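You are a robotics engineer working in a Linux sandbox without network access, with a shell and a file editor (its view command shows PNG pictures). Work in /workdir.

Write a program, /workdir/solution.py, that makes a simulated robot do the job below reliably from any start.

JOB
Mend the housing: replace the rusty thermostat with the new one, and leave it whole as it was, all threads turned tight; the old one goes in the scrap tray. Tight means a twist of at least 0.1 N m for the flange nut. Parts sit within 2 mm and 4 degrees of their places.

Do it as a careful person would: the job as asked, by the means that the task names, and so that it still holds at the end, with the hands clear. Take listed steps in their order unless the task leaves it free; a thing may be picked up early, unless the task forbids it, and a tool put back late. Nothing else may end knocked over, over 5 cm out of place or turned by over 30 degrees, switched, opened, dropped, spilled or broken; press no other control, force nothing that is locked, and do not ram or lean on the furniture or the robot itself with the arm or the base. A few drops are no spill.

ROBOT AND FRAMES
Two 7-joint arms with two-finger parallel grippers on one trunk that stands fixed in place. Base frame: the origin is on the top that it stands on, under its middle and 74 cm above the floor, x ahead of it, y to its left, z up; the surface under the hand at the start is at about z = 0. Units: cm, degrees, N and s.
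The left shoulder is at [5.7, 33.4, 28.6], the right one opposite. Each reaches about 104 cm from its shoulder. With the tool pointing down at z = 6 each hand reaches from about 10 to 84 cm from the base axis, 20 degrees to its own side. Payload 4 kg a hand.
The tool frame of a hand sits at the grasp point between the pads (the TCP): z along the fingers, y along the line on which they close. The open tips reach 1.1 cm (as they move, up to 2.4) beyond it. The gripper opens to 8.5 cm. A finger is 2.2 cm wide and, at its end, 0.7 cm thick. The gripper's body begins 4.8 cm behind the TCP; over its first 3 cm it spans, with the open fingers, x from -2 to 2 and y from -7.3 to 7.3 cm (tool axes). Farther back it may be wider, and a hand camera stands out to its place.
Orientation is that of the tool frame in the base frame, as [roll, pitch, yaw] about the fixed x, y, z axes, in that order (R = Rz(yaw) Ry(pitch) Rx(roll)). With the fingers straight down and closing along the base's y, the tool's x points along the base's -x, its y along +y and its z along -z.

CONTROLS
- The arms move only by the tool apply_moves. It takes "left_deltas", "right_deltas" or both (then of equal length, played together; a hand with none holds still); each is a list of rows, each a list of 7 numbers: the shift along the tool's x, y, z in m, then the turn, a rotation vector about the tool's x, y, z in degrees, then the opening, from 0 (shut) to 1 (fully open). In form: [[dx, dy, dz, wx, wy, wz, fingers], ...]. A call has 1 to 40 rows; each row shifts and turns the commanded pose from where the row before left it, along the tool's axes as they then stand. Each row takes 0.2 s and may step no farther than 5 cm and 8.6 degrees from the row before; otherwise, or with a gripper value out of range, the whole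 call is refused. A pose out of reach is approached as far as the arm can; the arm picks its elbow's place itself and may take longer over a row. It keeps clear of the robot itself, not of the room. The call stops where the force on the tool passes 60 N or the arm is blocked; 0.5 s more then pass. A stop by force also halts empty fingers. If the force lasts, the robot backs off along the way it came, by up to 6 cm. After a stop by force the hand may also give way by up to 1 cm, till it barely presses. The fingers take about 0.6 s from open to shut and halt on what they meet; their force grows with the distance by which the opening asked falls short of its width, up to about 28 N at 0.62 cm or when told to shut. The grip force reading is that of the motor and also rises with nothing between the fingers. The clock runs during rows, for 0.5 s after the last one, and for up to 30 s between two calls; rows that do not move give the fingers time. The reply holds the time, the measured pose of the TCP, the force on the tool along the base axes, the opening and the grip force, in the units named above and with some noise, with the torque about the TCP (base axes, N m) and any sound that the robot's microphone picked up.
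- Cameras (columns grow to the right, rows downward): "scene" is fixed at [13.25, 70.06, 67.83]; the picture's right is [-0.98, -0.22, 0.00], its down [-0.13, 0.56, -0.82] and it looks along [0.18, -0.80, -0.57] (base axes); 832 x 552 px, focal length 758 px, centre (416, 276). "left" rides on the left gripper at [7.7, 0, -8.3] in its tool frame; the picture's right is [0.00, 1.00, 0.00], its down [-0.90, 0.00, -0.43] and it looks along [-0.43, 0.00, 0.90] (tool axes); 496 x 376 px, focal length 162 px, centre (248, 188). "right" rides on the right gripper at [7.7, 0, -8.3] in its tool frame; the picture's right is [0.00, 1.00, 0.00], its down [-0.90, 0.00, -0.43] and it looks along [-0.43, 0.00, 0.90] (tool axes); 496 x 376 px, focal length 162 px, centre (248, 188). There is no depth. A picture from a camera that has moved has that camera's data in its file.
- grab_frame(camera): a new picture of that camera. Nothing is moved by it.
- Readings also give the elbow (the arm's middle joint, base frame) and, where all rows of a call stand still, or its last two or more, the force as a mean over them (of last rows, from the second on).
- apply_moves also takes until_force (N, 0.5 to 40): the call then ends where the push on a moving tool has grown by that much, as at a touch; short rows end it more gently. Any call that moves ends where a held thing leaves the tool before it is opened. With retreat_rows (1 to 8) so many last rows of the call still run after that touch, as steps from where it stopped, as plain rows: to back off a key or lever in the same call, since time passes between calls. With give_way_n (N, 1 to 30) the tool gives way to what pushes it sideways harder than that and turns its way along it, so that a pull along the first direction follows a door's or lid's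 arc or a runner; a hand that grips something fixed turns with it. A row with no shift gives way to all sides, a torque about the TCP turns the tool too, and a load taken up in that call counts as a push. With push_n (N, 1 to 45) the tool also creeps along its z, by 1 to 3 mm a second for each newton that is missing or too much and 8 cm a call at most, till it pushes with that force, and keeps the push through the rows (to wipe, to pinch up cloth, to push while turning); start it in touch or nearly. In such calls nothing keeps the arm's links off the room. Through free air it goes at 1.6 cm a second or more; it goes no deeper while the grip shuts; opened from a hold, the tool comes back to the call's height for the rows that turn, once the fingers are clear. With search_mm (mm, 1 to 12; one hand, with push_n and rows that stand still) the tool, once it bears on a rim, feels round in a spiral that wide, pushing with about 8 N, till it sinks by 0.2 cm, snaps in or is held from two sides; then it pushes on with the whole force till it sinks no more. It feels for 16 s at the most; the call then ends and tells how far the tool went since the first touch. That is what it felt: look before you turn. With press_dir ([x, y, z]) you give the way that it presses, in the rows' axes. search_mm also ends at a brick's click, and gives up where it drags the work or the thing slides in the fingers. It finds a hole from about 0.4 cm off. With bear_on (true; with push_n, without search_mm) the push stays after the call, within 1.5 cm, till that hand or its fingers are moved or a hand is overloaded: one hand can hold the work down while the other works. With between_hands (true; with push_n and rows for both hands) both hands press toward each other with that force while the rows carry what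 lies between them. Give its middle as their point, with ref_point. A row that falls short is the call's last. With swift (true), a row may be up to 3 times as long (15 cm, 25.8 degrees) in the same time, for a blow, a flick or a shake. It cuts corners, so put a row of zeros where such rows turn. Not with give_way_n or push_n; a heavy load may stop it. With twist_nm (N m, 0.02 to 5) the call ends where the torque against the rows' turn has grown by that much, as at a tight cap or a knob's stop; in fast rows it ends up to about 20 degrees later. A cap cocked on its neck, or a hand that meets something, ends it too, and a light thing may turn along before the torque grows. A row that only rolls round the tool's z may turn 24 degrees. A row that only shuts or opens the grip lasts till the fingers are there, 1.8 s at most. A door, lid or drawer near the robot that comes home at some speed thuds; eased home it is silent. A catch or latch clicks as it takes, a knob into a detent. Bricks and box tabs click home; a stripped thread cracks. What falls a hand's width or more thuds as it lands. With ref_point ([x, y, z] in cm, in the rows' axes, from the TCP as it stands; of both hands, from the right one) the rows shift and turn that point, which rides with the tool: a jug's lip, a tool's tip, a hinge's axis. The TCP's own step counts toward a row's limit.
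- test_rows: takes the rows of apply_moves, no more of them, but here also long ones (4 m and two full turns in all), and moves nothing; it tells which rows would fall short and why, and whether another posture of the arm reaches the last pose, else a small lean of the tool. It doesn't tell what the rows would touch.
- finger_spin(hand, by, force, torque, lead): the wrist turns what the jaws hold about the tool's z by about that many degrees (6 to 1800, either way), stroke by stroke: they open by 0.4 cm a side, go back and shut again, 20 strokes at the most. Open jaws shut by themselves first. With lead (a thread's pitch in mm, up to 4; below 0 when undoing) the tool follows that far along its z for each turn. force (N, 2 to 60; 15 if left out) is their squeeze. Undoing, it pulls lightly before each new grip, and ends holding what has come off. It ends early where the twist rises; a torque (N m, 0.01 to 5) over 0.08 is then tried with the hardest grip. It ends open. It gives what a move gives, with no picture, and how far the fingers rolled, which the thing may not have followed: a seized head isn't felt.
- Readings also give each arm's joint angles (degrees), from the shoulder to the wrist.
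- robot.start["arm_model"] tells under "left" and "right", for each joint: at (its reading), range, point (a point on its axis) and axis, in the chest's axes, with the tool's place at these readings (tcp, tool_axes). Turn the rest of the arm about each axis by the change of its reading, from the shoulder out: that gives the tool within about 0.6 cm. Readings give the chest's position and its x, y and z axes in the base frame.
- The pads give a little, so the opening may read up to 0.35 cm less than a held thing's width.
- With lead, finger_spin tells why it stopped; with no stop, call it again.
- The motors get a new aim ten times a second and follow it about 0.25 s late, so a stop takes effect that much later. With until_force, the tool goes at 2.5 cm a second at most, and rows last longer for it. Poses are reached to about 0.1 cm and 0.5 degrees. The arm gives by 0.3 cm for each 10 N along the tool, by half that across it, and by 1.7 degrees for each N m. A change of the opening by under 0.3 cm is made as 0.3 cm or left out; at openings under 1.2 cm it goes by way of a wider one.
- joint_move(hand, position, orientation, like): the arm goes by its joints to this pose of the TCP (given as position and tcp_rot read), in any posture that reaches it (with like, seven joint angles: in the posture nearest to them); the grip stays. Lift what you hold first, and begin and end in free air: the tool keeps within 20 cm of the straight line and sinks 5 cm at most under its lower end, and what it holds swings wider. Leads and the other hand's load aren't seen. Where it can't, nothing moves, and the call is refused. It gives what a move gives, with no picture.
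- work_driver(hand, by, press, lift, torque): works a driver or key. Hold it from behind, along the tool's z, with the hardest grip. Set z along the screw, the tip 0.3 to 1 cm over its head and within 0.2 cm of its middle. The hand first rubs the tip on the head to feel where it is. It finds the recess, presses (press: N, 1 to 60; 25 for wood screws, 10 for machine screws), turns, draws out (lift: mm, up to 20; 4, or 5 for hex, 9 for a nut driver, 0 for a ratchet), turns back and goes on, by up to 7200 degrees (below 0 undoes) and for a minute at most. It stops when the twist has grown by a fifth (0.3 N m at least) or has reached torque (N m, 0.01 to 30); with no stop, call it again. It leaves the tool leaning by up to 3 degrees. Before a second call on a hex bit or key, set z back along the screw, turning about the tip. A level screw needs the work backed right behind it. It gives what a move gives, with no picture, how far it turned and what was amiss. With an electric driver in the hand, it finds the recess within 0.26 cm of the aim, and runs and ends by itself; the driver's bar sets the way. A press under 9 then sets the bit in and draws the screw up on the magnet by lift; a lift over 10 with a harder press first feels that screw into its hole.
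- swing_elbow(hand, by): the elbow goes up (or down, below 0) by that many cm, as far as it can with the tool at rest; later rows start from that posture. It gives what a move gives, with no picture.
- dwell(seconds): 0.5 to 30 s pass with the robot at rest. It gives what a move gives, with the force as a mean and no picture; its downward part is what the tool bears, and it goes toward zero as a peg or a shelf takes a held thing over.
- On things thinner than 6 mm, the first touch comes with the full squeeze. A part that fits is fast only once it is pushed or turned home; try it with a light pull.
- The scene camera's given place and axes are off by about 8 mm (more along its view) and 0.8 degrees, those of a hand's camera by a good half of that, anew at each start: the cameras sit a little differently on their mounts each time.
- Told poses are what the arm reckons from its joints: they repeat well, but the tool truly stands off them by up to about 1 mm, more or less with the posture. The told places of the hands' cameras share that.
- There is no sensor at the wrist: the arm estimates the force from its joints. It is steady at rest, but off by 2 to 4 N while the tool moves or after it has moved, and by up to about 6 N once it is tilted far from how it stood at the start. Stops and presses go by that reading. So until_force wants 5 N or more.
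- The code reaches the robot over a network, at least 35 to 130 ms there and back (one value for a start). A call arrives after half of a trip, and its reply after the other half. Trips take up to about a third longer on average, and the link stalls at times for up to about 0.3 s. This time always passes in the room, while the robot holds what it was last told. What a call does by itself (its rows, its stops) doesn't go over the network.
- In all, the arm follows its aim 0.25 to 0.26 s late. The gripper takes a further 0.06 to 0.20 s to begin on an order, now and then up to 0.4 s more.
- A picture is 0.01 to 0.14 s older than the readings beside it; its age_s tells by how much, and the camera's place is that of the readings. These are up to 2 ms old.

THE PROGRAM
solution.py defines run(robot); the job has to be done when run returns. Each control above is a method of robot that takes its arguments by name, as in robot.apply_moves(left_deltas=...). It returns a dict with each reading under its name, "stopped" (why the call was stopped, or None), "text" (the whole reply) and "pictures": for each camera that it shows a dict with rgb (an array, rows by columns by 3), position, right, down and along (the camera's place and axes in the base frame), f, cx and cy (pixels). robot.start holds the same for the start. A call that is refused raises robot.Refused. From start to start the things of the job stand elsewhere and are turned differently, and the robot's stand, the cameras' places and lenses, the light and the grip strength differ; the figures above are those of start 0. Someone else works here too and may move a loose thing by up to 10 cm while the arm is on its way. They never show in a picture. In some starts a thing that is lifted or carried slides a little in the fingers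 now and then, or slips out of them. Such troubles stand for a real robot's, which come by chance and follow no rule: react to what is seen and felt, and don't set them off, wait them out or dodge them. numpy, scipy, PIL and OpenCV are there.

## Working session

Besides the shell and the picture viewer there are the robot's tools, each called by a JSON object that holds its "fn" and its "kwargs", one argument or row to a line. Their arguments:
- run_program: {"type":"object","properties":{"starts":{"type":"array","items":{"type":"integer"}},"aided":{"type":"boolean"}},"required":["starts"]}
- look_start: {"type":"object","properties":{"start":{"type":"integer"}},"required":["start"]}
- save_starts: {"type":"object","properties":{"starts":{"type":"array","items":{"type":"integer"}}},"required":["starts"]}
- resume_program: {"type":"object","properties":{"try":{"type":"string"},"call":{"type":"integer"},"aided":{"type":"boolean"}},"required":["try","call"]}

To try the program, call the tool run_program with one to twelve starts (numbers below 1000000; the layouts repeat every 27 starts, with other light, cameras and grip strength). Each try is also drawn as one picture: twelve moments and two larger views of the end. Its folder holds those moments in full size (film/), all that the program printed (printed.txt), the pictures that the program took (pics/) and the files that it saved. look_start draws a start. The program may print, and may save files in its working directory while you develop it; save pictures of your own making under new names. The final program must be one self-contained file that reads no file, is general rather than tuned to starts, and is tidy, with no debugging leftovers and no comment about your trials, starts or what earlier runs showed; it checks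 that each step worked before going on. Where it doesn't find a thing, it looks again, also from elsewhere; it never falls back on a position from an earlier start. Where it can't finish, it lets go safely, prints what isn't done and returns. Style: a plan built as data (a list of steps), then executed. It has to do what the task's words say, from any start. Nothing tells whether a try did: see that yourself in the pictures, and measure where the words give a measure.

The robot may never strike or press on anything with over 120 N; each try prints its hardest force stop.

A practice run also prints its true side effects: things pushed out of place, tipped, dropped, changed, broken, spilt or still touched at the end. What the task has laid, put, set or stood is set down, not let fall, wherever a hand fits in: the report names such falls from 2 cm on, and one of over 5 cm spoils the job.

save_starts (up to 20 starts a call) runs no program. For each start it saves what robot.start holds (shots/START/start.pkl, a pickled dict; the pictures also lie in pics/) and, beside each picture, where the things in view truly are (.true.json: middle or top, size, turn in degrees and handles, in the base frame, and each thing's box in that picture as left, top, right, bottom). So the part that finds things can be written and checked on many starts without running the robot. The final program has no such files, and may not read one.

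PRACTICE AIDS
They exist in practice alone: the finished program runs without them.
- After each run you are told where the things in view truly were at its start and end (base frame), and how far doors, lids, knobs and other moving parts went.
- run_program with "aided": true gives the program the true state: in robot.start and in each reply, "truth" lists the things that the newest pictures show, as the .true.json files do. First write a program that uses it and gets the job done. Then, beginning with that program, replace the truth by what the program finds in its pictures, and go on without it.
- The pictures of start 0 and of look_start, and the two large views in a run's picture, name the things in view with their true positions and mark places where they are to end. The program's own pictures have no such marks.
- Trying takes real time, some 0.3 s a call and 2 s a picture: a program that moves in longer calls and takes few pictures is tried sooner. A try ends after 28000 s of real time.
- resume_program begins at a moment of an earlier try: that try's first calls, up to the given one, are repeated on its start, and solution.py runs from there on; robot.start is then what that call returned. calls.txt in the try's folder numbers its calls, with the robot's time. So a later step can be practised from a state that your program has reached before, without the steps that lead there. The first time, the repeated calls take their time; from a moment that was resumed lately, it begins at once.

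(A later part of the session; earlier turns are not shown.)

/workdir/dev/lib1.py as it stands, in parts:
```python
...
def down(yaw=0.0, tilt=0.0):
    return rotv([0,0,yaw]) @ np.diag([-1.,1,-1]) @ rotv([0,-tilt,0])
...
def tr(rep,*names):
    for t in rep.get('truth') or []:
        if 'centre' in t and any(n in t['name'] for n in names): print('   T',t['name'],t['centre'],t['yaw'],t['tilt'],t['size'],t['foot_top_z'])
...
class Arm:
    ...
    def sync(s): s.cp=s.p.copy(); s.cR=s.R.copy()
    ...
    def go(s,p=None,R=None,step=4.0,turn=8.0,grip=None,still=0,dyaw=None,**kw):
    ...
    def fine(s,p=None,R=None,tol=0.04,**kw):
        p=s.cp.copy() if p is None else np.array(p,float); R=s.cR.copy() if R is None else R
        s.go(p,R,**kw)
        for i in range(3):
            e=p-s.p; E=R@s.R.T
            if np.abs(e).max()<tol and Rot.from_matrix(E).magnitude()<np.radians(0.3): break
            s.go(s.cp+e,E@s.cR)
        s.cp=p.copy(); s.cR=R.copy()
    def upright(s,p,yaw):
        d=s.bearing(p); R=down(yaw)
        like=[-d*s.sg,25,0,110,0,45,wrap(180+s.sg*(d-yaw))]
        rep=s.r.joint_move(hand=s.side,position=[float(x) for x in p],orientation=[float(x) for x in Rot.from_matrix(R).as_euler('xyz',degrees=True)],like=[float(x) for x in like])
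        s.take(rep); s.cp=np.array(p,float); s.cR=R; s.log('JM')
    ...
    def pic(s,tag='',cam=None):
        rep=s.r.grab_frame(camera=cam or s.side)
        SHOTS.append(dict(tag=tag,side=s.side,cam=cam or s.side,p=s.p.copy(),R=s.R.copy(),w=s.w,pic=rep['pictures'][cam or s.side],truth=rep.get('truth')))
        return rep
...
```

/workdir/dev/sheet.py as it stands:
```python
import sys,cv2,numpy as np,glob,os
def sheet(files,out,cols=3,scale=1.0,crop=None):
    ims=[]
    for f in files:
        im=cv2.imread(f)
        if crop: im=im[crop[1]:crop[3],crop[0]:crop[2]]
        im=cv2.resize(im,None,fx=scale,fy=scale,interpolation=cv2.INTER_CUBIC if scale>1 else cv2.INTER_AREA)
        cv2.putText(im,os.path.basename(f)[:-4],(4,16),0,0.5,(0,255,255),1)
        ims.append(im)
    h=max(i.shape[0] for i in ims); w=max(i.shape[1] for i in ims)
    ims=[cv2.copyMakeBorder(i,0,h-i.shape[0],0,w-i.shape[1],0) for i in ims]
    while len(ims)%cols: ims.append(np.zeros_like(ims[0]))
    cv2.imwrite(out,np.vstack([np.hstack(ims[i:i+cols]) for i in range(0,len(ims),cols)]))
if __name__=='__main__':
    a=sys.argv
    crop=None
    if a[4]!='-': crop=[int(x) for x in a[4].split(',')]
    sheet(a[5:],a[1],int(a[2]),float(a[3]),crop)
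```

View /workdir/dev/s1.png

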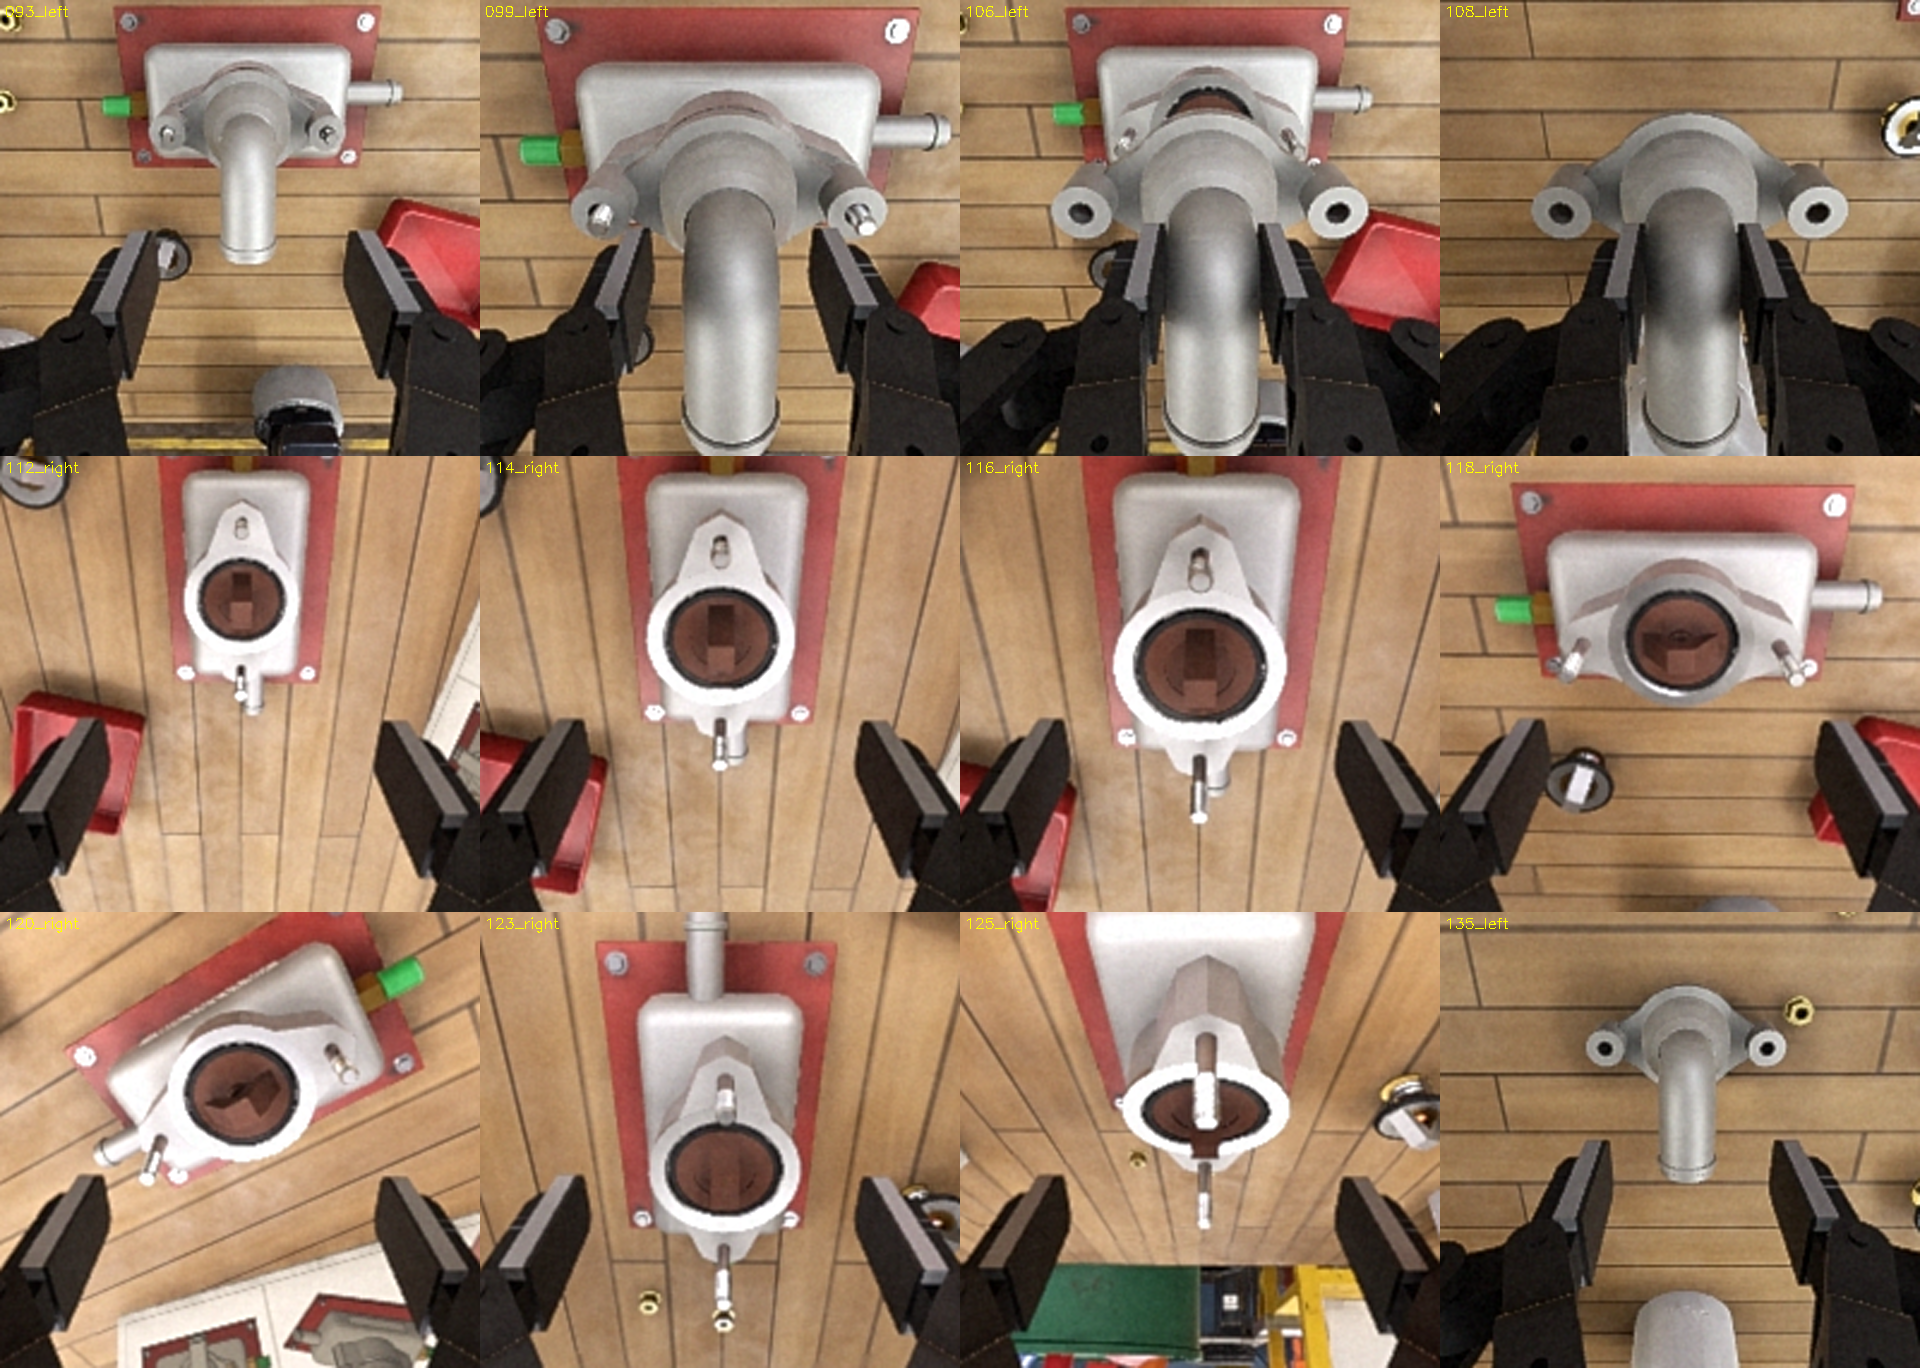

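```bash
cd /workdir; cat > dev/e8.py <<'E'
def main(robot):
    L=Arm(robot,'left'); R=Arm(robot,'right')
    R.upright([36,0,24],-90)
    R.go([36,6,15],down(-90),grip=0.35); R.pic('old above')
    R.fine([36,6,10.4]); R.pic('old at')
    R.go(grip=0,still=2); tr(R.pic('old held'),'rusty')
    for z in (10.7,11,11.5,13): R.go([36,6,z],step=0.2,still=2)
    R.go([36,6,19],step=1); tr(R.pic('old up'),'rusty')
    R.go([20,-13,19]); R.pic('tray'); R.go([20,-13,7.5]); R.go([20,-13,4],step=0.2,until_force=6); tr(R.pic('old down'),'rusty')
    R.go(grip=0.35); R.go([20,-13,12]); tr(R.pic('old in tray'),'rusty'); R.go([20,-13,20])
    R.go([36,6,20]); R.pic('seat'); R.go([36,6,14]); R.pic('seat'); R.go([36,6,14],down(-180)); R.pic('seat'); R.go([36,6,20])
    R.go([21.8,13.7,20],down(158)); R.pic('new'); R.go([21.8,13.7,10]); R.pic('new')
    R.go([21.8,13.7,7.5]); R.pic('new'); R.go([21.8,13.7,7.5],down(-112)); R.pic('new');  R.go([21.8,13.7,7.5],down(158))
    R.fine([21.8,13.7,5.7]); R.pic('new at'); R.go(grip=0,still=2); tr(R.pic('new held'),'new')
    R.go([21.8,13.7,20],step=2); tr(R.pic('new up'),'new')
    R.go([36,6,20],down(-90)); R.go([36,6,15]); tr(R.pic('new above seat'),'new')
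    for off in (0.3,0.15,0):
        R.fine([36+off,6,11.5]); tr(R.pic('new over seat'),'new')
        R.go([36+off,6,9.8],step=0.1,until_force=6); tr(R.pic('new in seat'),'new')
        if off: R.go([36,6,11.5],step=0.3)
    R.go(still=5,push_n=15); R.sync(); tr(R.pic('new pushed'),'new')
    R.go(grip=0.35); R.go([36,6,16]); tr(R.pic('new seated'),'new'); R.go([36,6,22]); R.go([36,-22,26])
    L.go([34,33,16],down(180),grip=0.6); L.fine([33.98,33.03,6.7]); L.go(grip=0,still=2); L.go([34,33,22],step=2); tr(L.pic('outlet up'),'outlet')
    L.go([36,6,22]); L.pic('outlet over')
    for off in (0.3,0.15,0):
        L.fine([36+off,6,18.2]); tr(L.pic('outlet over'),'outlet')
        L.go([36+off,6,15.5],step=0.15,until_force=6); tr(L.pic('outlet in'),'outlet')
        if off: L.go([36,6,18.2],step=0.3)
    L.go([36,6,13.5],step=0.15,until_force=8); tr(L.pic('outlet in'),'outlet')
    L.go(grip=0.6); L.go([36,6,22]); tr(L.pic('outlet on'),'outlet','new')
E
cat dev/lib1.py dev/e8.py > solution.py
```

```text
(no output)
```

{"fn": "resume_program", "kwargs": {
  "try": "runs/010_start0",
  "call": 112,
  "aided": true
}}

```text
start 0: the program crashed; ended at 380 s after 74 calls; force stops 0; side effects: none; picture: runs/011_start0/film.png
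truly, at the start (base frame, cm): new thermostat middle [21.8, 13.7, 2.3], turned 158.0 degrees; water outlet middle [34.8, 6.0, 11.5], turned -90.0 degrees; flange nut middle [36.0, 10.8, 10.5], turned -90.0 degrees; flange nut middle [36.0, 1.2, 10.5], turned -90.0 degrees; scrap tray top [20.0, -13.0, 0.4], turned -105.0 degrees; leaflet middle [64.9, 2.7, 13.3], turned -98.0 degrees; scrap tray middle [20.0, -13.0, 1.5], turned -105.0 degrees; rust loosener can middle [75.2, -36.0, 11.0], turned -95.0 degrees
truly, at the end (base frame, cm): new thermostat middle [24.1, 12.9, 2.3], turned 177.0 degrees; water outlet middle [32.8, 33.0, 4.0], turned -90.0 degrees; flange nut middle [42.1, 24.0, 0.6], turned -150.0 degrees; flange nut middle [35.9, 26.1, 0.6], turned -155.0 degrees; rusty thermostat middle [20.0, -12.9, 2.7], turned -90.0 degrees; scrap tray top [20.0, -13.0, 0.4], turned -105.0 degrees; scrap tray middle [20.0, -13.0, 1.5], turned -105.0 degrees; leaflet middle [64.9, 2.7, 13.3], turned -98.0 degrees
0.2] Tz -0.07 w 0.0 21.5 j3,7 [ 14.7 -33. ] t 371.1 
r go [36.   6.  11.5] p [36.01  5.96 11.36] yaw -170.5 tilt 0.1 F [-0.6  1.7 -0.3] Tz -0.06 w 0.0 21.7 j3,7 [ 14.7 -33. ] t 371.9 
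r go [35.99  6.04 11.64] p [35.96  6.04 11.59] yaw -170.4 tilt 0.1 F [ 1.1  0.3 -1.6] Tz -0.15 w 0.0 21.1 j3,7 [ 14.7 -33.2] t 372.6 
r go [36.03  6.   11.55] p [35.98  5.94 11.48] yaw -170.5 tilt 0.1 F [ 1.2  0.6 -1.2] Tz -0.1 w 0.0 21.0 j3,7 [ 14.7 -33. ] t 373.4 
r go [36.05  6.06 11.57] p [36.06  6.08 11.52] yaw -170.5 tilt 0.1 F [-0.3  0.3 -1.9] Tz 0.05 w 0.0 21.0 j3,7 [ 14.7 -33.1] t 374.2 
   T new thermostat [24.1, 12.9, 2.3] 177.0 0 [5.4, 5.4, 4.6] [0.0, 4.6]
r go [36.   6.   9.8] p [36.04  6.04  9.76] yaw -170.5 tilt 0.1 F [-0.8 -0.2  1. ] Tz 0.1 w 0.0 20.9 j3,7 [ 14.2 -32.7] t 378.3 
   T new thermostat [24.1, 12.9, 2.3] 177.0 0 [5.4, 5.4, 4.6] [0.0, 4.6]
r go [36.   6.   9.8] p [36.04  6.06  6.78] yaw -170.5 tilt 0.1 F [-0.9 -2.   4.4] Tz 0.05 w 0.0 21.8 j3,7 [ 13.3 -32.1] t 380.1 
clock: 380.1
left_position: [30.1, 40.05, 24.97]
left_tcp_rot: [179.9, 0.2, 0.1]
left_force: [-1.2, 0.3, 3.5]
left_mean force: [-1.27, 0.18, 3.51]
left_wrist_torque: [0.02, -0.17, -0.03]
left_gripper_width: 5.12
left_grasp_force: 0.0
left_joint angles: [25.0, -5.8, 38.4, 122.3, 4.1, 62.5, 11.3]
left_elbow: [2.8, 35.18, 70.49]
right_position: [36.04, 6.06, 6.78]
right_tcp_rot: [180.0, 0.1, 9.5]
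right_force: [-0.9, -2.0, 4.4]
right_mean force: [-0.11, 0.13, 1.14]
right_wrist_torque: [0.18, 0.14, 0.05]
right_gripper_width: 0.0
right_grasp_force: 21.8
right_joint angles: [60.7, 41.1, 13.3, 95.7, -12.5, 44.7, -32.1]
right_elbow: [20.1, -9.0, 60.21]
right joints allow a turn about the tool's z of: [180.0, -270.0]
chest position: [-0.0, -0.0, 28.56]
chest axes: [[1.0, 0.0, 0.0], [0.0, 1.0, 0.0], [0.0, 0.0, 1.0]]
Traceback (most recent call last):
  File "solution.py", line 80, in run
    try: main(robot)
         ~~~~^^^^^^^
  File "solution.py", line 102, in main
    R.go(still=5,push_n=15); R.sync(); tr(R.pic('new pushed'),'new')
    ~~~~^^^^^^^^^^^^^^^^^^^
  File "solution.py", line 54, in go
    elif np.linalg.norm(s.p-p)>0.8: print(rep['text']); raise RuntimeError('short')
                                                        ^^^^^^^^^^^^^^^^^^^^^^^^^^^
RuntimeError: short
```

```bash
cd /workdir; P=$(ls -d runs/* | tail -1); echo $P; sed 's/j3,7 \[[^]]*\]//; s/\[5.4, 5.4, 4.6\]//; s/stopped in row.*hand).//' $P/printed.txt | cut -c1-170  | head -68; tail -1 $P/calls.txt; ls $P/pics/*.png | xargs -n1 basename | tr '\n' ' '
```

```text
runs/011_start0
r JM p [ 3.599e+01 -1.000e-02  2.399e+01] yaw -90.1 tilt 0.1 F [-0.5 -0.9 -1.8] Tz 0.13 w 8.52 0.0  t 298.5 
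r go [36.  6. 15.] p [36.03  6.05 14.97] yaw -90.2 tilt 0.2 F [-0.5 -1.2 -0.5] Tz -0.01 w 2.96 0.1  t 300.2 
r go [36.   6.  10.4] p [36.02  6.03 10.35] yaw -90.2 tilt 0.1 F [ 0.3  1.5 -0.1] Tz 0.04 w 2.96 0.1  t 301.3 
r go [35.98  5.97 10.45] p [36.02  6.02 10.39] yaw -89.7 tilt 0.2 F [0.3 1.1 0. ] Tz 0.04 w 2.96 0.0  t 302.1 
r go [35.96  5.95 10.46] p [36.    5.97 10.44] yaw -90.2 tilt 0.4 F [ 0.6  0.7 -0.8] Tz 0.02 w 2.96 0.1  t 302.8 
r go [35.96  5.98 10.42] p [36.01  5.97 10.44] yaw -90.2 tilt 0.5 F [ 0.9 -0.7 -0.4] Tz -0.08 w 2.96 0.0  t 303.6 
r go [36.   6.  10.4] p [36.01  5.97 10.44] yaw -89.7 tilt 0.4 F [ 1.5 -0.4  0. ] Tz -0.15 w 1.21 27.5  t 305.3 
   T rusty thermostat [36.1, 6.0, 7.0] -90.0 0  [4.7, 9.3]
r go [36.   6.  10.7] p [35.97  6.01 10.72] yaw -89.7 tilt 0.5 F [ 0.5 -0.6 -1.4] Tz -0.14 w 1.21 28.0  t 306.8 
r go [36.  6. 11.] p [35.94  6.02 10.94] yaw -89.7 tilt 0.5 F [-0.7  0.5 -2.5] Tz -0.08 w 1.21 27.2  t 308.1 
r go [36.   6.  11.5] p [35.98  6.02 11.53] yaw -89.7 tilt 0.5 F [-0.5  0.3 -1.8] Tz 0.12 w 1.21 27.3  t 309.7 
r go [36.  6. 13.] p [35.96  5.97 13.02] yaw -89.7 tilt 0.5 F [-0.7 -0.5 -2. ] Tz -0.17 w 1.21 28.0  t 312.3 
r go [36.  6. 19.] p [35.99  5.89 19.07] yaw -89.7 tilt 0.5 F [-0.4  0.2 -2.9] Tz -0.03 w 1.21 27.9  t 314.1 
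   T rusty thermostat [36.1, 6.0, 15.7] -90.0 0  [13.4, 18.0]
r go [ 20. -13.  19.] p [ 19.92 -13.11  18.94] yaw -89.7 tilt 0.5 F [ 0.4  0.6 -1.8] Tz -0.11 w 1.21 27.7  t 316.3 
r go [ 20.  -13.    7.5] p [ 19.96 -13.06   7.42] yaw -89.7 tilt 0.4 F [0.4 0.7 0. ] Tz 0.04 w 1.21 27.7  t 317.8 
r go [ 20. -13.   4.] p [ 20.   -12.99   6.15] yaw -89.7 tilt 0.4 F [-0.8  0.7 -0.8] Tz -0.02 w 1.21 27.8  t 320.3  the force on the tool changed by as much as was asked;
   T rusty thermostat [20.0, -12.9, 2.7] -90.0 0  [0.4, 5.0]
r go [ 20.   -12.99   6.15] p [ 20.   -12.98   6.14] yaw -89.7 tilt 0.4 F [-0.8  1.2 -0.9] Tz -0.02 w 2.99 0.0  t 321.4 
r go [ 20. -13.  12.] p [ 19.91 -12.98  12.02] yaw -89.7 tilt 0.5 F [ 0.2  0.2 -1.7] Tz -0.27 w 2.99 0.0  t 322.3 
   T rusty thermostat [20.0, -12.9, 2.7] -90.0 0  [0.4, 5.0]
r go [ 20. -13.  20.] p [ 20.02 -13.    20.  ] yaw -89.8 tilt 0.5 F [ 0.4 -0.1  0.1] Tz -0.23 w 2.99 0.0  t 323.4 
r go [36.  6. 20.] p [36.03  5.89 20.03] yaw -89.7 tilt 0.5 F [-0.7  1.6 -0.3] Tz -0.16 w 2.99 0.0  t 326.1 
r go [36.  6. 14.] p [36.06  5.95 14.03] yaw -89.7 tilt 0.4 F [ 0.3 -0.1  0. ] Tz -0.16 w 2.99 0.0  t 327.2 
r go [36.  6. 14.] p [35.97  5.97 14.07] yaw 179.7 tilt 0.1 F [ 0.3  0.9 -0.9] Tz -0.06 w 2.99 0.1  t 330.3 
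r go [36.  6. 20.] p [36.02  5.99 20.04] yaw 179.9 tilt 0.1 F [ 0.5  0.  -1.4] Tz -0.18 w 2.99 0.1  t 331.4 
r go [21.8 13.7 20. ] p [21.97 13.71 19.89] yaw 157.8 tilt 0.2 F [ 0.2 -0.4  0.3] Tz -0.03 w 2.99 0.1  t 333.8 
r go [21.8 13.7 10. ] p [21.79 13.73 10.  ] yaw 157.8 tilt 0.1 F [ 0.5 -0.8  0.2] Tz -0.17 w 2.99 0.1  t 335.8 
r go [21.8 13.7  7.5] p [21.87 13.7   7.5 ] yaw 157.8 tilt 0.2 F [ 0.9 -0.5 -0.5] Tz 0.01 w 2.99 0.0  t 336.7 
r go [21.8 13.7  7.5] p [21.89 13.69  7.52] yaw -112.0 tilt 0.2 F [ 0.6 -1.2 -0.2] Tz 0.1 w 2.99 0.0  t 339.8 
r go [21.8 13.7  7.5] p [21.85 13.73  7.54] yaw 157.9 tilt 0.2 F [0.6 0.9 0.1] Tz -0.09 w 2.99 0.0  t 342.8 
r go [21.8 13.7  5.7] p [21.81 13.69  5.7 ] yaw 158.0 tilt 0.1 F [1.8 0.  0.9] Tz 0.07 w 2.99 0.0  t 343.6 
r go [21.8 13.7  5.7] p [21.8  13.69  5.73] yaw 158.0 tilt 0.1 F [ 1.5 -0.1  1.1] Tz 0.07 w 1.21 27.3  t 345.3 
   T new thermostat [21.8, 13.7, 2.3] 158.0 0  [0.0, 4.6]
r go [21.8 13.7 20. ] p [21.87 13.67 19.95] yaw 158.0 tilt 0.1 F [-0.4 -0.2 -1. ] Tz 0.05 w 1.21 27.8  t 348.3 
   T new thermostat [21.8, 13.7, 16.5] 158.0 0  [14.2, 18.8]
r go [36.  6. 20.] p [25.82 11.55 20.01] yaw -170.4 tilt 0.1 F [-0.2  1.7  0.1] Tz 0.0 w 0.0 21.4  t 349.7  the held thing left the tool; the commanded pose is now the
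r go [36.  6. 15.] p [36.03  6.06 15.02] yaw -170.4 tilt 0.0 F [-2.2  1.1 -0.9] Tz -0.03 w 0.0 21.8  t 351.9 
   T new thermostat [24.1, 12.9, 2.3] 177.0 0  [0.0, 4.6]
r go [36.3  6.  11.5] p [36.24  6.02 11.57] yaw -170.4 tilt 0.1 F [-0.4  0.5 -0.6] Tz -0.03 w 0.0 21.1  t 352.9 
r go [36.36  5.98 11.43] p [36.34  6.04 11.47] yaw -170.5 tilt 0.1 F [ 0.1 -0.1  0.3] Tz 0.05 w 0.0 21.6  t 353.7 
r go [36.32  5.94 11.46] p [36.34  6.04 11.49] yaw -170.5 tilt 0.1 F [0.1 0.  0.1] Tz 0.06 w 0.0 21.5  t 354.4 
r go [36.28  5.9  11.47] p [36.27  5.91 11.46] yaw -170.4 tilt 0.1 F [ 0.   0.8 -1.1] Tz 0.04 w 0.0 21.5  t 355.2 
   T new thermostat [24.1, 12.9, 2.3] 177.0 0  [0.0, 4.6]
r go [36.3  6.   9.8] p [36.28  5.91  9.79] yaw -170.5 tilt 0.1 F [0.4 0.5 0.6] Tz 0.0 w 0.0 21.4  t 359.3 
   T new thermostat [24.1, 12.9, 2.3] 177.0 0  [0.0, 4.6]
r go [36.   6.  11.5] p [35.96  5.94 11.56] yaw -170.5 tilt 0.0 F [ 1.   0.5 -0.9] Tz 0.02 w 0.0 21.4  t 361.2 
r go [36.15  6.   11.5 ] p [36.06  5.98 11.56] yaw -170.5 tilt 0.1 F [ 0.5  0.7 -0.3] Tz -0.1 w 0.0 21.2  t 362.0 
r go [36.24  6.02 11.44] p [36.24  5.9  11.43] yaw -169.9 tilt 0.1 F [-0.3  0.2  0.8] Tz 0.05 w 0.0 21.3  t 362.8 
r go [36.15  6.12 11.51] p [36.11  5.99 11.55] yaw -170.5 tilt 0.1 F [ 1.1  1.4 -1.4] Tz -0.07 w 0.0 21.8  t 363.6 
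r go [36.19  6.13 11.46] p [36.2   6.01 11.43] yaw -170.5 tilt 0.1 F [-0.6  1.  -1. ] Tz -0.03 w 0.0 21.1  t 364.4 
   T new thermostat [24.1, 12.9, 2.3] 177.0 0  [0.0, 4.6]
r go [36.15  6.    9.8 ] p [36.18  6.07  9.79] yaw -170.5 tilt 0.1 F [-0.5 -0.5  0.5] Tz -0.09 w 0.0 21.1  t 368.4 
   T new thermostat [24.1, 12.9, 2.3] 177.0 0  [0.0, 4.6]
r go [36.   6.  11.5] p [36.02  5.96 11.36] yaw -170.5 tilt 0.1 F [-0.6  1.6 -0.2] Tz -0.07 w 0.0 21.5  t 371.1 
r go [36.   6.  11.5] p [36.01  5.96 11.36] yaw -170.5 tilt 0.1 F [-0.6  1.7 -0.3] Tz -0.06 w 0.0 21.7  t 371.9 
r go [35.99  6.04 11.64] p [35.96  6.04 11.59] yaw -170.4 tilt 0.1 F [ 1.1  0.3 -1.6] Tz -0.15 w 0.0 21.1  t 372.6 
r go [36.03  6.   11.55] p [35.98  5.94 11.48] yaw -170.5 tilt 0.1 F [ 1.2  0.6 -1.2] Tz -0.1 w 0.0 21.0  t 373.4 
r go [36.05  6.06 11.57] p [36.06  6.08 11.52] yaw -170.5 tilt 0.1 F [-0.3  0.3 -1.9] Tz 0.05 w 0.0 21.0  t 374.2 
   T new thermostat [24.1, 12.9, 2.3] 177.0 0  [0.0, 4.6]
r go [36.   6.   9.8] p [36.04  6.04  9.76] yaw -170.5 tilt 0.1 F [-0.8 -0.2  1. ] Tz 0.1 w 0.0 20.9  t 378.3 
   T new thermostat [24.1, 12.9, 2.3] 177.0 0  [0.0, 4.6]
r go [36.   6.   9.8] p [36.04  6.06  6.78] yaw -170.5 tilt 0.1 F [-0.9 -2.   4.4] Tz 0.05 w 0.0 21.8  t 380.1 
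clock: 380.1
left_position: [30.1, 40.05, 24.97]
left_tcp_rot: [179.9, 0.2, 0.1]
left_force: [-1.2, 0.3, 3.5]
left_mean force: [-1.27, 0.18, 3.51]
186 380.1 s apply_moves
139_scene.png 142_right.png 147_right.png 149_right.png 156_right.png 158_right.png 161_right.png 164_right.png 168_right.png 170_right.png 172_right.png 175_right.png 177_right.png 179_right.png 181_right.png 185_right.png 187_right.png 189_right.png 192_right.png 197_right.png 199_right.png 206_right.png 208_right.png 214_right.png 216_right.png 
```

```bash
cd /workdir; P=runs/011_start0/pics; python3 dev/sheet.py dev/s1.png 4 3 168,120,328,280 $P/147_right.png $P/156_right.png $P/164_right.png $P/170_right.png $P/172_right.png $P/175_right.png $P/177_right.png $P/179_right.png $P/181_right.png $P/185_right.png $P/187_right.png $P/189_right.png; sed -n 150,160p runs/011_start0/calls.txt
```

```text
150 336.8 s grab_frame
151 339.8 s apply_moves
152 339.8 s grab_frame
153 342.8 s apply_moves
154 343.6 s apply_moves
155 343.7 s grab_frame
156 345.3 s apply_moves
157 345.4 s grab_frame
158 348.3 s apply_moves
159 348.4 s grab_frame
160 349.7 s apply_moves
```

View /workdir/dev/s1.png

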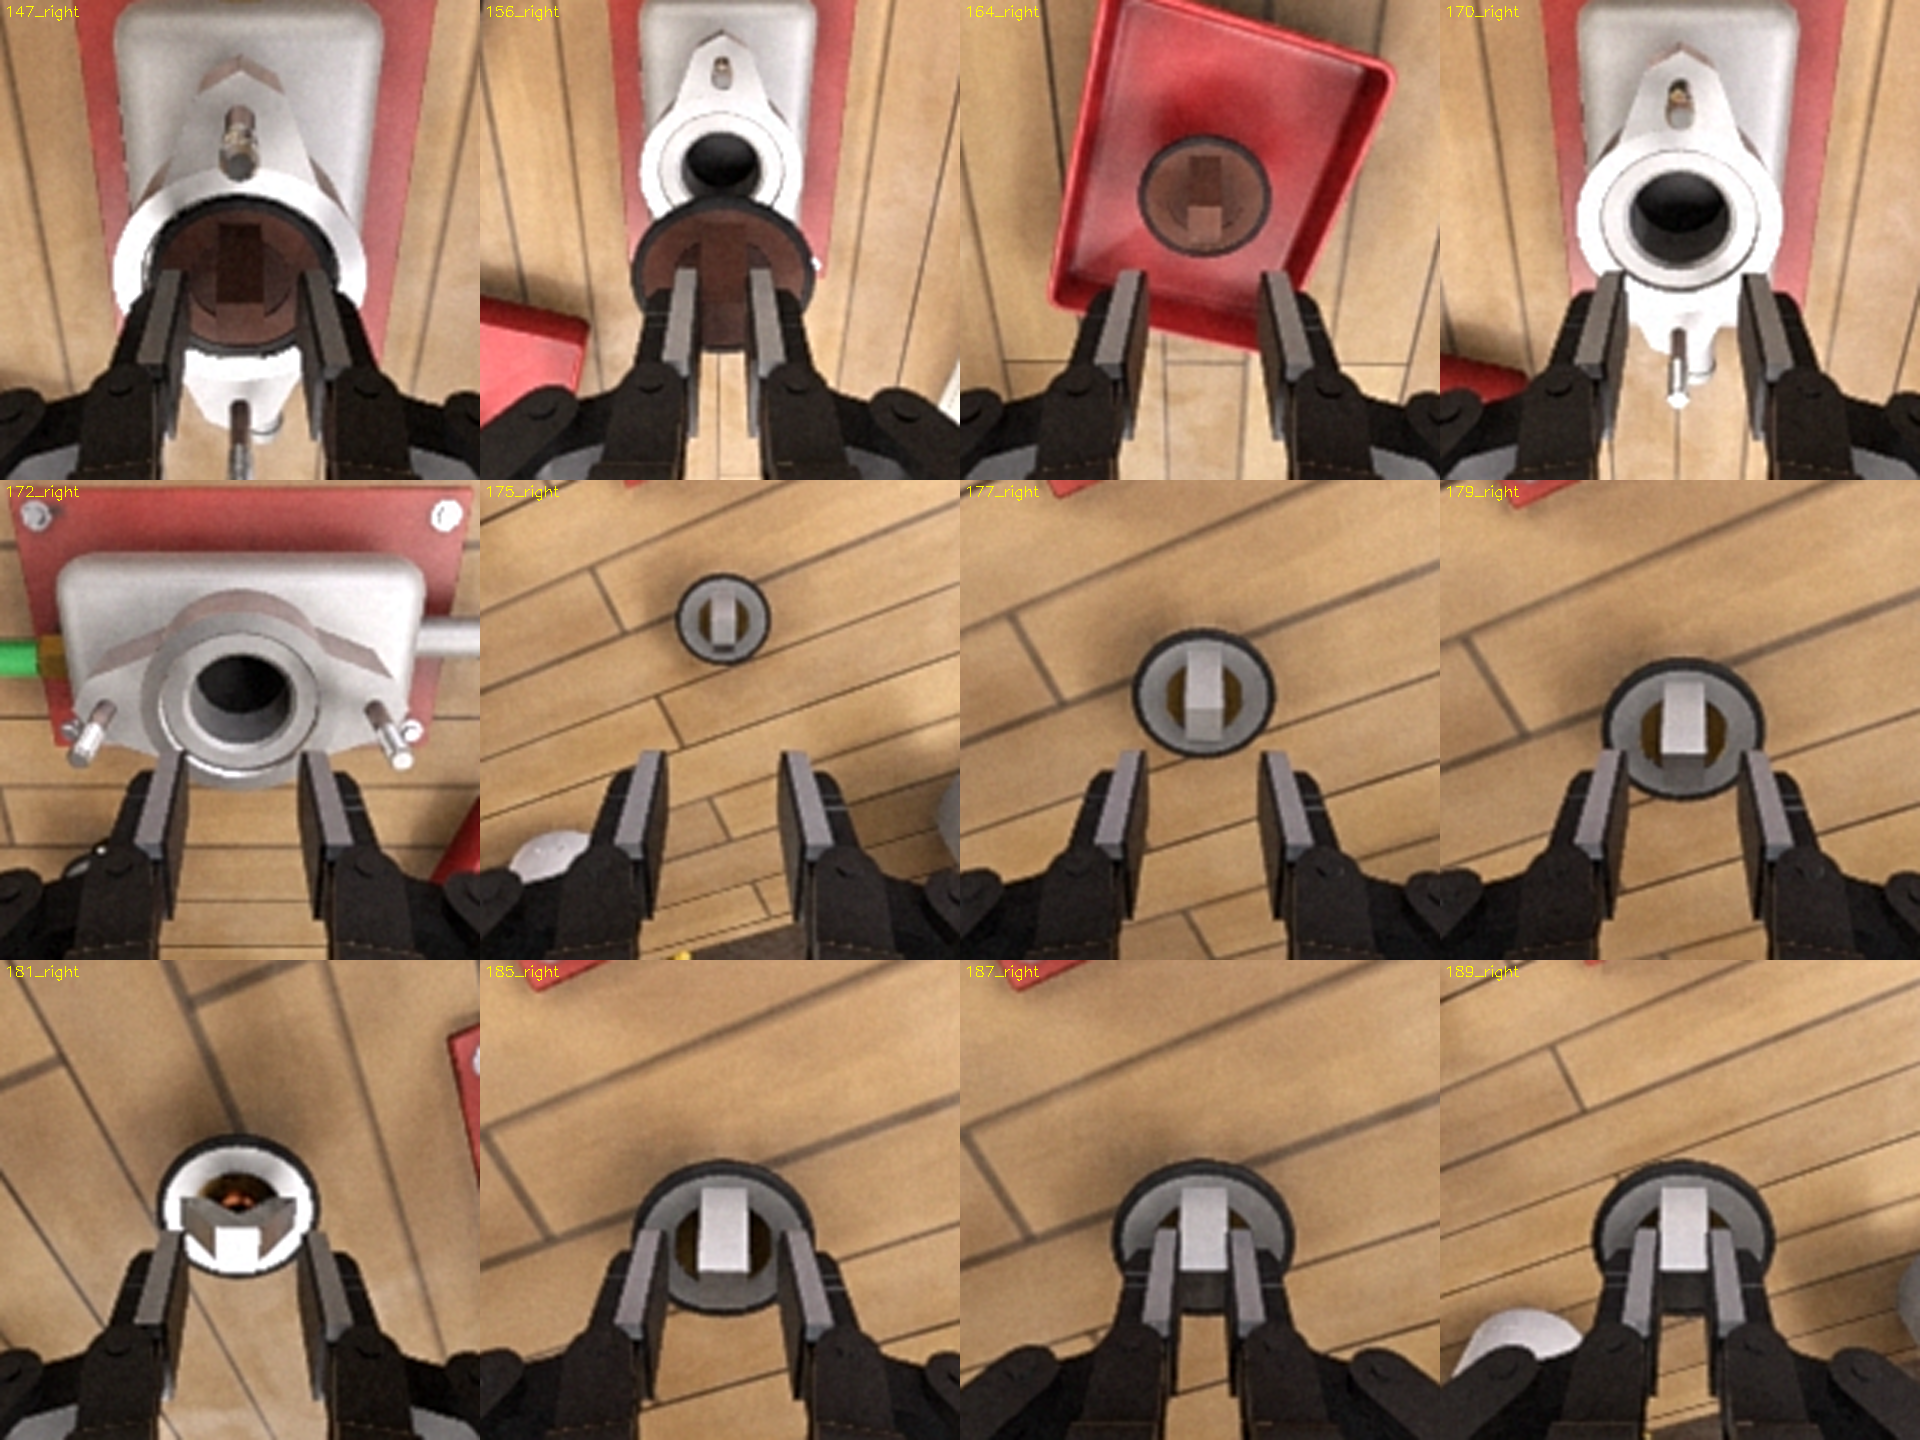

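```bash
cd /workdir; cat > dev/e9.py <<'E'
def T(rep,name): return [t for t in rep['truth'] if t['name']==name and 'centre' in t]
def main(robot):
    L=Arm(robot,'left'); R=Arm(robot,'right')
    R.go([24,13,18],down(177),grip=0.35); t=T(R.pic('new fallen'),'new thermostat')[0]; print(t); x,y,_=t['centre']
    R.go([x,y,9],down(t['yaw'])); R.go([x,y,5.7]); R.go(grip=0,still=2); tr(R.pic('new held'),'new')
    R.go([x,y,17],step=2); tr(R.pic('new up'),'new')
    R.go([36,6,17],down(-90)); tr(R.pic('new above seat'),'new')
    if R.w<0.5: return
    for off in (0.4,0.25,0.12):
        R.go([36+off,6,11.5]); tr(R.pic('new over seat'),'new')
        R.go([36+off,6,9.8],step=0.1,until_force=6); tr(R.pic('new in seat'),'new')
        if off>0.2: R.go([36,6,11.5],step=0.3)
    R.go(grip=0.35); R.go([36,6,16]); tr(R.pic('new seated'),'new'); R.go([36,6,22]); R.go([36,-22,26])
    L.go([34,33,16],down(180),grip=0.6); L.go([33.98,33.03,6.7]); L.go(grip=0,still=2); L.go([34,33,20],step=2); tr(L.pic('outlet up'),'outlet')
    L.go([36,6,20]); L.pic('outlet over')
    if L.w<0.5: return
    for off in (0.35,0.2,0.1):
        L.go([36+off,6,18.2]); tr(L.pic('outlet over'),'outlet')
        L.go([36+off,6,15.5],step=0.15,until_force=6); tr(L.pic('outlet in'),'outlet')
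        if off>0.15: L.go([36,6,18.2],step=0.3)
    L.go([36,6,13.5],step=0.15,until_force=8); tr(L.pic('outlet in'),'outlet')
    L.go(grip=0.6); L.go([36,6,22]); tr(L.pic('outlet on'),'outlet','new')
    L.go([42.1,24,20],down(150),grip=0.3); L.go([42.1,24,6]); L.pic('nut on table'); L.go([42.1,24,2.85]); L.go(grip=0,still=2); tr(L.pic('nut held'),'nut')
    L.go([42.1,24,16]); L.go([36,10.8,16],down(180)); tr(L.pic('nut over'),'nut'); L.go([36,10.8,14.2]); tr(L.pic('nut over'),'nut')
    if L.w<0.5: return
    L.go([36,10.8,13],step=0.1,until_force=6);  tr(L.pic('nut on'),'nut')
E
cat dev/lib1.py dev/e9.py > solution.py
```

```text
(no output)
```

{"fn": "resume_program", "kwargs": {
  "try": "runs/011_start0",
  "call": 160,
  "aided": true
}}

```text
start 0: the program crashed; ended at 356 s after 3 calls; force stops 0; side effects: ts new is still touched; picture: runs/012_start0/film.png
truly, at the start (base frame, cm): new thermostat middle [21.8, 13.7, 2.3], turned 158.0 degrees; water outlet middle [34.8, 6.0, 11.5], turned -90.0 degrees; flange nut middle [36.0, 10.8, 10.5], turned -90.0 degrees; flange nut middle [36.0, 1.2, 10.5], turned -90.0 degrees; scrap tray top [20.0, -13.0, 0.4], turned -105.0 degrees; leaflet middle [64.9, 2.7, 13.3], turned -98.0 degrees; scrap tray middle [20.0, -13.0, 1.5], turned -105.0 degrees; rust loosener can middle [75.2, -36.0, 11.0], turned -95.0 degrees
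truly, at the end (base frame, cm): new thermostat middle [36.0, 5.9, 7.0], turned -79.0 degrees; water outlet middle [32.8, 33.0, 4.0], turned -90.0 degrees; flange nut middle [42.1, 24.0, 0.6], turned -150.0 degrees; flange nut middle [35.9, 26.1, 0.6], turned -155.0 degrees; rusty thermostat middle [20.0, -13.0, 2.7], turned -90.0 degrees; scrap tray top [20.0, -13.0, 0.4], turned -105.0 degrees; scrap tray middle [20.0, -13.0, 1.5], turned -105.0 degrees; leaflet middle [64.9, 2.7, 13.3], turned -98.0 degrees
r go [24. 13. 18.] p [23.98 13.05 18.06] yaw 177.2 tilt 0.3 F [0.5 0.6 1.1] Tz -0.01 w 2.99 0.0 j3,7 [ 19.8 -60.9] t 351.4 
{'name': 'new thermostat', 'centre': [35.9, 6.0, 7.0], 'size': [5.4, 5.4, 4.6], 'yaw': -80.0, 'tilt': 0, 'foot_top_z': [4.7, 9.3]}
r go [35.9  6.   9. ] p [35.88  6.48  9.9 ] yaw -79.6 tilt 0.7 F [-2.3  5.2 11.9] Tz -0.03 w 3.08 4.1 j3,7 [-7.9 42.2] t 355.5 
clock: 355.5
left_position: [30.09, 40.05, 24.98]
left_tcp_rot: [179.9, 0.2, 0.1]
left_force: [-1.4, -0.3, 3.1]
left_wrist_torque: [0.08, -0.24, -0.04]
left_gripper_width: 5.12
left_grasp_force: 0.1
left_joint angles: [25.0, -5.8, 38.4, 122.3, 4.1, 62.5, 11.3]
left_elbow: [2.79, 35.21, 70.5]
right_position: [35.88, 6.48, 9.9]
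right_tcp_rot: [179.6, -0.6, 100.4]
right_force: [-2.3, 5.2, 11.9]
right_wrist_torque: [-0.47, 0.2, -0.03]
right_gripper_width: 3.08
right_grasp_force: 4.1
right_joint angles: [47.6, 38.2, -7.9, 93.9, 6.4, 47.7, 42.2]
right_elbow: [23.89, -14.19, 61.69]
right joints allow a turn about the tool's z of: [270.0, -180.0]
chest position: [-0.0, -0.0, 28.56]
chest axes: [[1.0, 0.0, 0.0002], [0.0, 1.0, 0.0], [-0.0002, 0.0, 1.0]]
Traceback (most recent call last):
  File "solution.py", line 80, in run
    try: main(robot)
         ~~~~^^^^^^^
  File "solution.py", line 86, in main
    R.go([x,y,9],down(t['yaw'])); R.go([x,y,5.7]); R.go(grip=0,still=2); tr(R.pic('new held'),'new')
    ~~~~^^^^^^^^^^^^^^^^^^^^^^^^
  File "solution.py", line 54, in go
    elif np.linalg.norm(s.p-p)>0.8: print(rep['text']); raise RuntimeError('short')
                                                        ^^^^^^^^^^^^^^^^^^^^^^^^^^^
RuntimeError: short
```

```bash
cd /workdir; P=$(ls -d runs/* | tail -1); echo $P; sed 's/j3,7 \[[^]]*\]//; s/\[5.4, 5.4, 4.6\]//; s/stopped in row.*hand).//' $P/printed.txt | cut -c1-140  | head -62; tail -1 $P/calls.txt; ls $P/pics/*.png | xargs -n1 basename | tr '\n' ' '
```

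```text
runs/012_start0
r go [24. 13. 18.] p [23.98 13.05 18.06] yaw 177.2 tilt 0.3 F [0.5 0.6 1.1] Tz -0.01 w 2.99 0.0  t 351.4 
{'name': 'new thermostat', 'centre': [35.9, 6.0, 7.0], 'size': , 'yaw': -80.0, 'tilt': 0, 'foot_top_z': [4.7, 9.3]}
r go [35.9  6.   9. ] p [35.88  6.48  9.9 ] yaw -79.6 tilt 0.7 F [-2.3  5.2 11.9] Tz -0.03 w 3.08 4.1  t 355.5 
clock: 355.5
left_position: [30.09, 40.05, 24.98]
left_tcp_rot: [179.9, 0.2, 0.1]
left_force: [-1.4, -0.3, 3.1]
left_wrist_torque: [0.08, -0.24, -0.04]
left_gripper_width: 5.12
left_grasp_force: 0.1
left_joint angles: [25.0, -5.8, 38.4, 122.3, 4.1, 62.5, 11.3]
left_elbow: [2.79, 35.21, 70.5]
right_position: [35.88, 6.48, 9.9]
right_tcp_rot: [179.6, -0.6, 100.4]
right_force: [-2.3, 5.2, 11.9]
right_wrist_torque: [-0.47, 0.2, -0.03]
right_gripper_width: 3.08
right_grasp_force: 4.1
right_joint angles: [47.6, 38.2, -7.9, 93.9, 6.4, 47.7, 42.2]
right_elbow: [23.89, -14.19, 61.69]
right joints allow a turn about the tool's z of: [270.0, -180.0]
chest position: [-0.0, -0.0, 28.56]
chest axes: [[1.0, 0.0, 0.0002], [0.0, 1.0, 0.0], [-0.0002, 0.0, 1.0]]
Traceback (most recent call last):
  File "solution.py", line 80, in run
    try: main(robot)
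         ~~~~^^^^^^^
  File "solution.py", line 86, in main
    R.go([x,y,9],down(t['yaw'])); R.go([x,y,5.7]); R.go(grip=0,still=2); tr(R.pic('new held'),'new')
    ~~~~^^^^^^^^^^^^^^^^^^^^^^^^
  File "solution.py", line 54, in go
    elif np.linalg.norm(s.p-p)>0.8: print(rep['text']); raise RuntimeError('short')
                                                        ^^^^^^^^^^^^^^^^^^^^^^^^^^^
RuntimeError: short
163 355.5 s apply_moves
194_right.png 
```

```bash
cd /workdir; python3 - <<'E'
s=open('dev/e9.py').read().split('\n')
i=[k for k,l in enumerate(s) if 'new fallen' in l][0]
del s[i:i+3]
open('dev/e9.py','w').write('\n'.join(s))
E
sed -i "s/print(rep\['text'\]); raise RuntimeError('short')/raise RuntimeError('short')/" dev/lib1.py
cat dev/lib1.py dev/e9.py > solution.py
```

```text
(no output)
```

{"fn": "resume_program", "kwargs": {
  "try": "runs/011_start0",
  "call": 159,
  "aided": true
}}

```text
start 0: the program ran to its end; ended at 416 s after 60 calls; force stops 0; side effects: ts nut0 is still touched; picture: runs/013_start0/film.png
truly, at the start (base frame, cm): new thermostat middle [21.8, 13.7, 2.3], turned 158.0 degrees; water outlet middle [34.8, 6.0, 11.5], turned -90.0 degrees; flange nut middle [36.0, 10.8, 10.5], turned -90.0 degrees; flange nut middle [36.0, 1.2, 10.5], turned -90.0 degrees; scrap tray top [20.0, -13.0, 0.4], turned -105.0 degrees; leaflet middle [64.9, 2.7, 13.3], turned -98.0 degrees; scrap tray middle [20.0, -13.0, 1.5], turned -105.0 degrees; rust loosener can middle [75.2, -36.0, 11.0], turned -95.0 degrees
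truly, at the end (base frame, cm): water outlet middle [34.8, 6.1, 11.5], turned -90.0 degrees; flange nut middle [36.0, 10.8, 11.2], turned -104.0 degrees; flange nut middle [35.9, 26.1, 0.6], turned -155.0 degrees; rusty thermostat middle [20.0, -12.9, 2.7], turned -90.0 degrees; scrap tray top [20.0, -13.0, 0.4], turned -105.0 degrees; leaflet middle [64.9, 2.7, 13.3], turned -98.0 degrees; scrap tray middle [20.0, -13.0, 1.5], turned -105.0 degrees; rust loosener can middle [75.2, -36.0, 11.0], turned -95.0 degrees
ce on the tool changed by as much as was asked; the c
   T water outlet [35.1, 6.0, 14.7] -90.0 2 [11.8, 9.3, 8.1] [10.5, 18.9]
l go [36.   6.  13.5] p [35.99  6.05 14.36] yaw 179.9 tilt 0.1 F [-0.3  2.6  0.7] Tz 0.06 w 2.99 28.0 j3,7 [ 17.6 -31.9] t 400.4 stopped in row 23 (left hand): the force on the tool changed by as much as was asked; the 
   T water outlet [34.9, 6.1, 11.7] -90.0 2 [11.8, 9.3, 8.1] [7.5, 16.0]
l go [35.99  6.05 14.36] p [36.01  6.04 14.34] yaw 179.9 tilt 0.1 F [1.  2.7 1.3] Tz 0.0 w 5.12 0.0 j3,7 [ 17.6 -31.9] t 401.6 
l go [36.  6. 22.] p [36.04  5.98 21.99] yaw 179.9 tilt 0.2 F [0.7 1.8 4. ] Tz -0.03 w 5.12 0.0 j3,7 [ 18.5 -35. ] t 402.8 
   T new thermostat [36.1, 6.0, 7.0] -91.0 0 [5.4, 5.4, 4.6] [4.7, 9.3]
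   T water outlet [34.8, 6.1, 11.5] -90.0 0 [11.8, 9.3, 8.1] [7.5, 15.6]
l go [42.1 24.  20. ] p [42.16 24.03 19.98] yaw 149.8 tilt 0.2 F [ 2.7 -0.4  3.8] Tz -0.07 w 2.52 0.2 j3,7 [-3.1 15.4] t 404.5 
l go [42.1 24.   6. ] p [42.04 24.07  5.99] yaw 149.9 tilt 0.4 F [2.4 1.5 3.4] Tz 0.09 w 2.52 0.0 j3,7 [-2.2 13.7] t 405.9 
l go [42.1  24.    2.85] p [42.05 23.99  2.82] yaw 149.9 tilt 0.4 F [ 1.9 -0.1  4.4] Tz 0.06 w 2.52 0.1 j3,7 [-1.8 13.3] t 406.8 
l go [42.1  24.    2.85] p [42.14 24.02  2.86] yaw 149.9 tilt 0.4 F [ 0.1 -0.7  3.4] Tz -0.14 w 1.48 27.6 j3,7 [-1.9 13.3] t 408.4 
   T flange nut [42.1, 24.0, 0.6] -150.0 0 [1.7, 1.7, 1.1] [0.0, 1.1]
   T flange nut [35.9, 26.1, 0.6] -155.0 0 [1.7, 1.7, 1.1] [0.0, 1.1]
l go [42.1 24.  16. ] p [42.12 23.99 15.93] yaw 149.9 tilt 0.1 F [0.7 2.4 5.4] Tz 0.0 w 1.48 27.6 j3,7 [-3.5 14.4] t 410.6 
l go [36.  10.8 16. ] p [36.1  10.83 15.97] yaw 179.7 tilt 0.2 F [0.  1.7 1.2] Tz 0.08 w 1.48 27.7 j3,7 [ 24.8 -24.2] t 412.0 
   T flange nut [36.1, 10.9, 13.6] -113.0 0 [1.7, 1.7, 1.1] [13.1, 14.2]
   T flange nut [35.9, 26.1, 0.6] -155.0 0 [1.7, 1.7, 1.1] [0.0, 1.1]
l go [36.  10.8 14.2] p [36.   10.86 14.14] yaw 179.7 tilt 0.2 F [1.3 0.8 3.2] Tz 0.03 w 1.48 27.5 j3,7 [ 23.8 -23.2] t 413.6 
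   T flange nut [36.0, 10.9, 11.8] -113.0 0 [1.7, 1.7, 1.1] [11.3, 12.4]
   T flange nut [35.9, 26.1, 0.6] -155.0 0 [1.7, 1.7, 1.1] [0.0, 1.1]
l go [36.  10.8 13. ] p [36.06 10.77 13.58] yaw 179.7 tilt 0.1 F [-0.6 -0.5  1.9] Tz -0.07 w 1.45 27.8 j3,7 [ 23.4 -22.8] t 416.4 stopped in row 10 (left hand): the force on the tool changed by as much as was asked; the 
   T flange nut [36.0, 10.8, 11.2] -104.0 0 [1.7, 1.7, 1.1] [10.7, 11.8]
   T flange nut [35.9, 26.1, 0.6] -155.0 0 [1.7, 1.7, 1.1] [0.0, 1.1]
```

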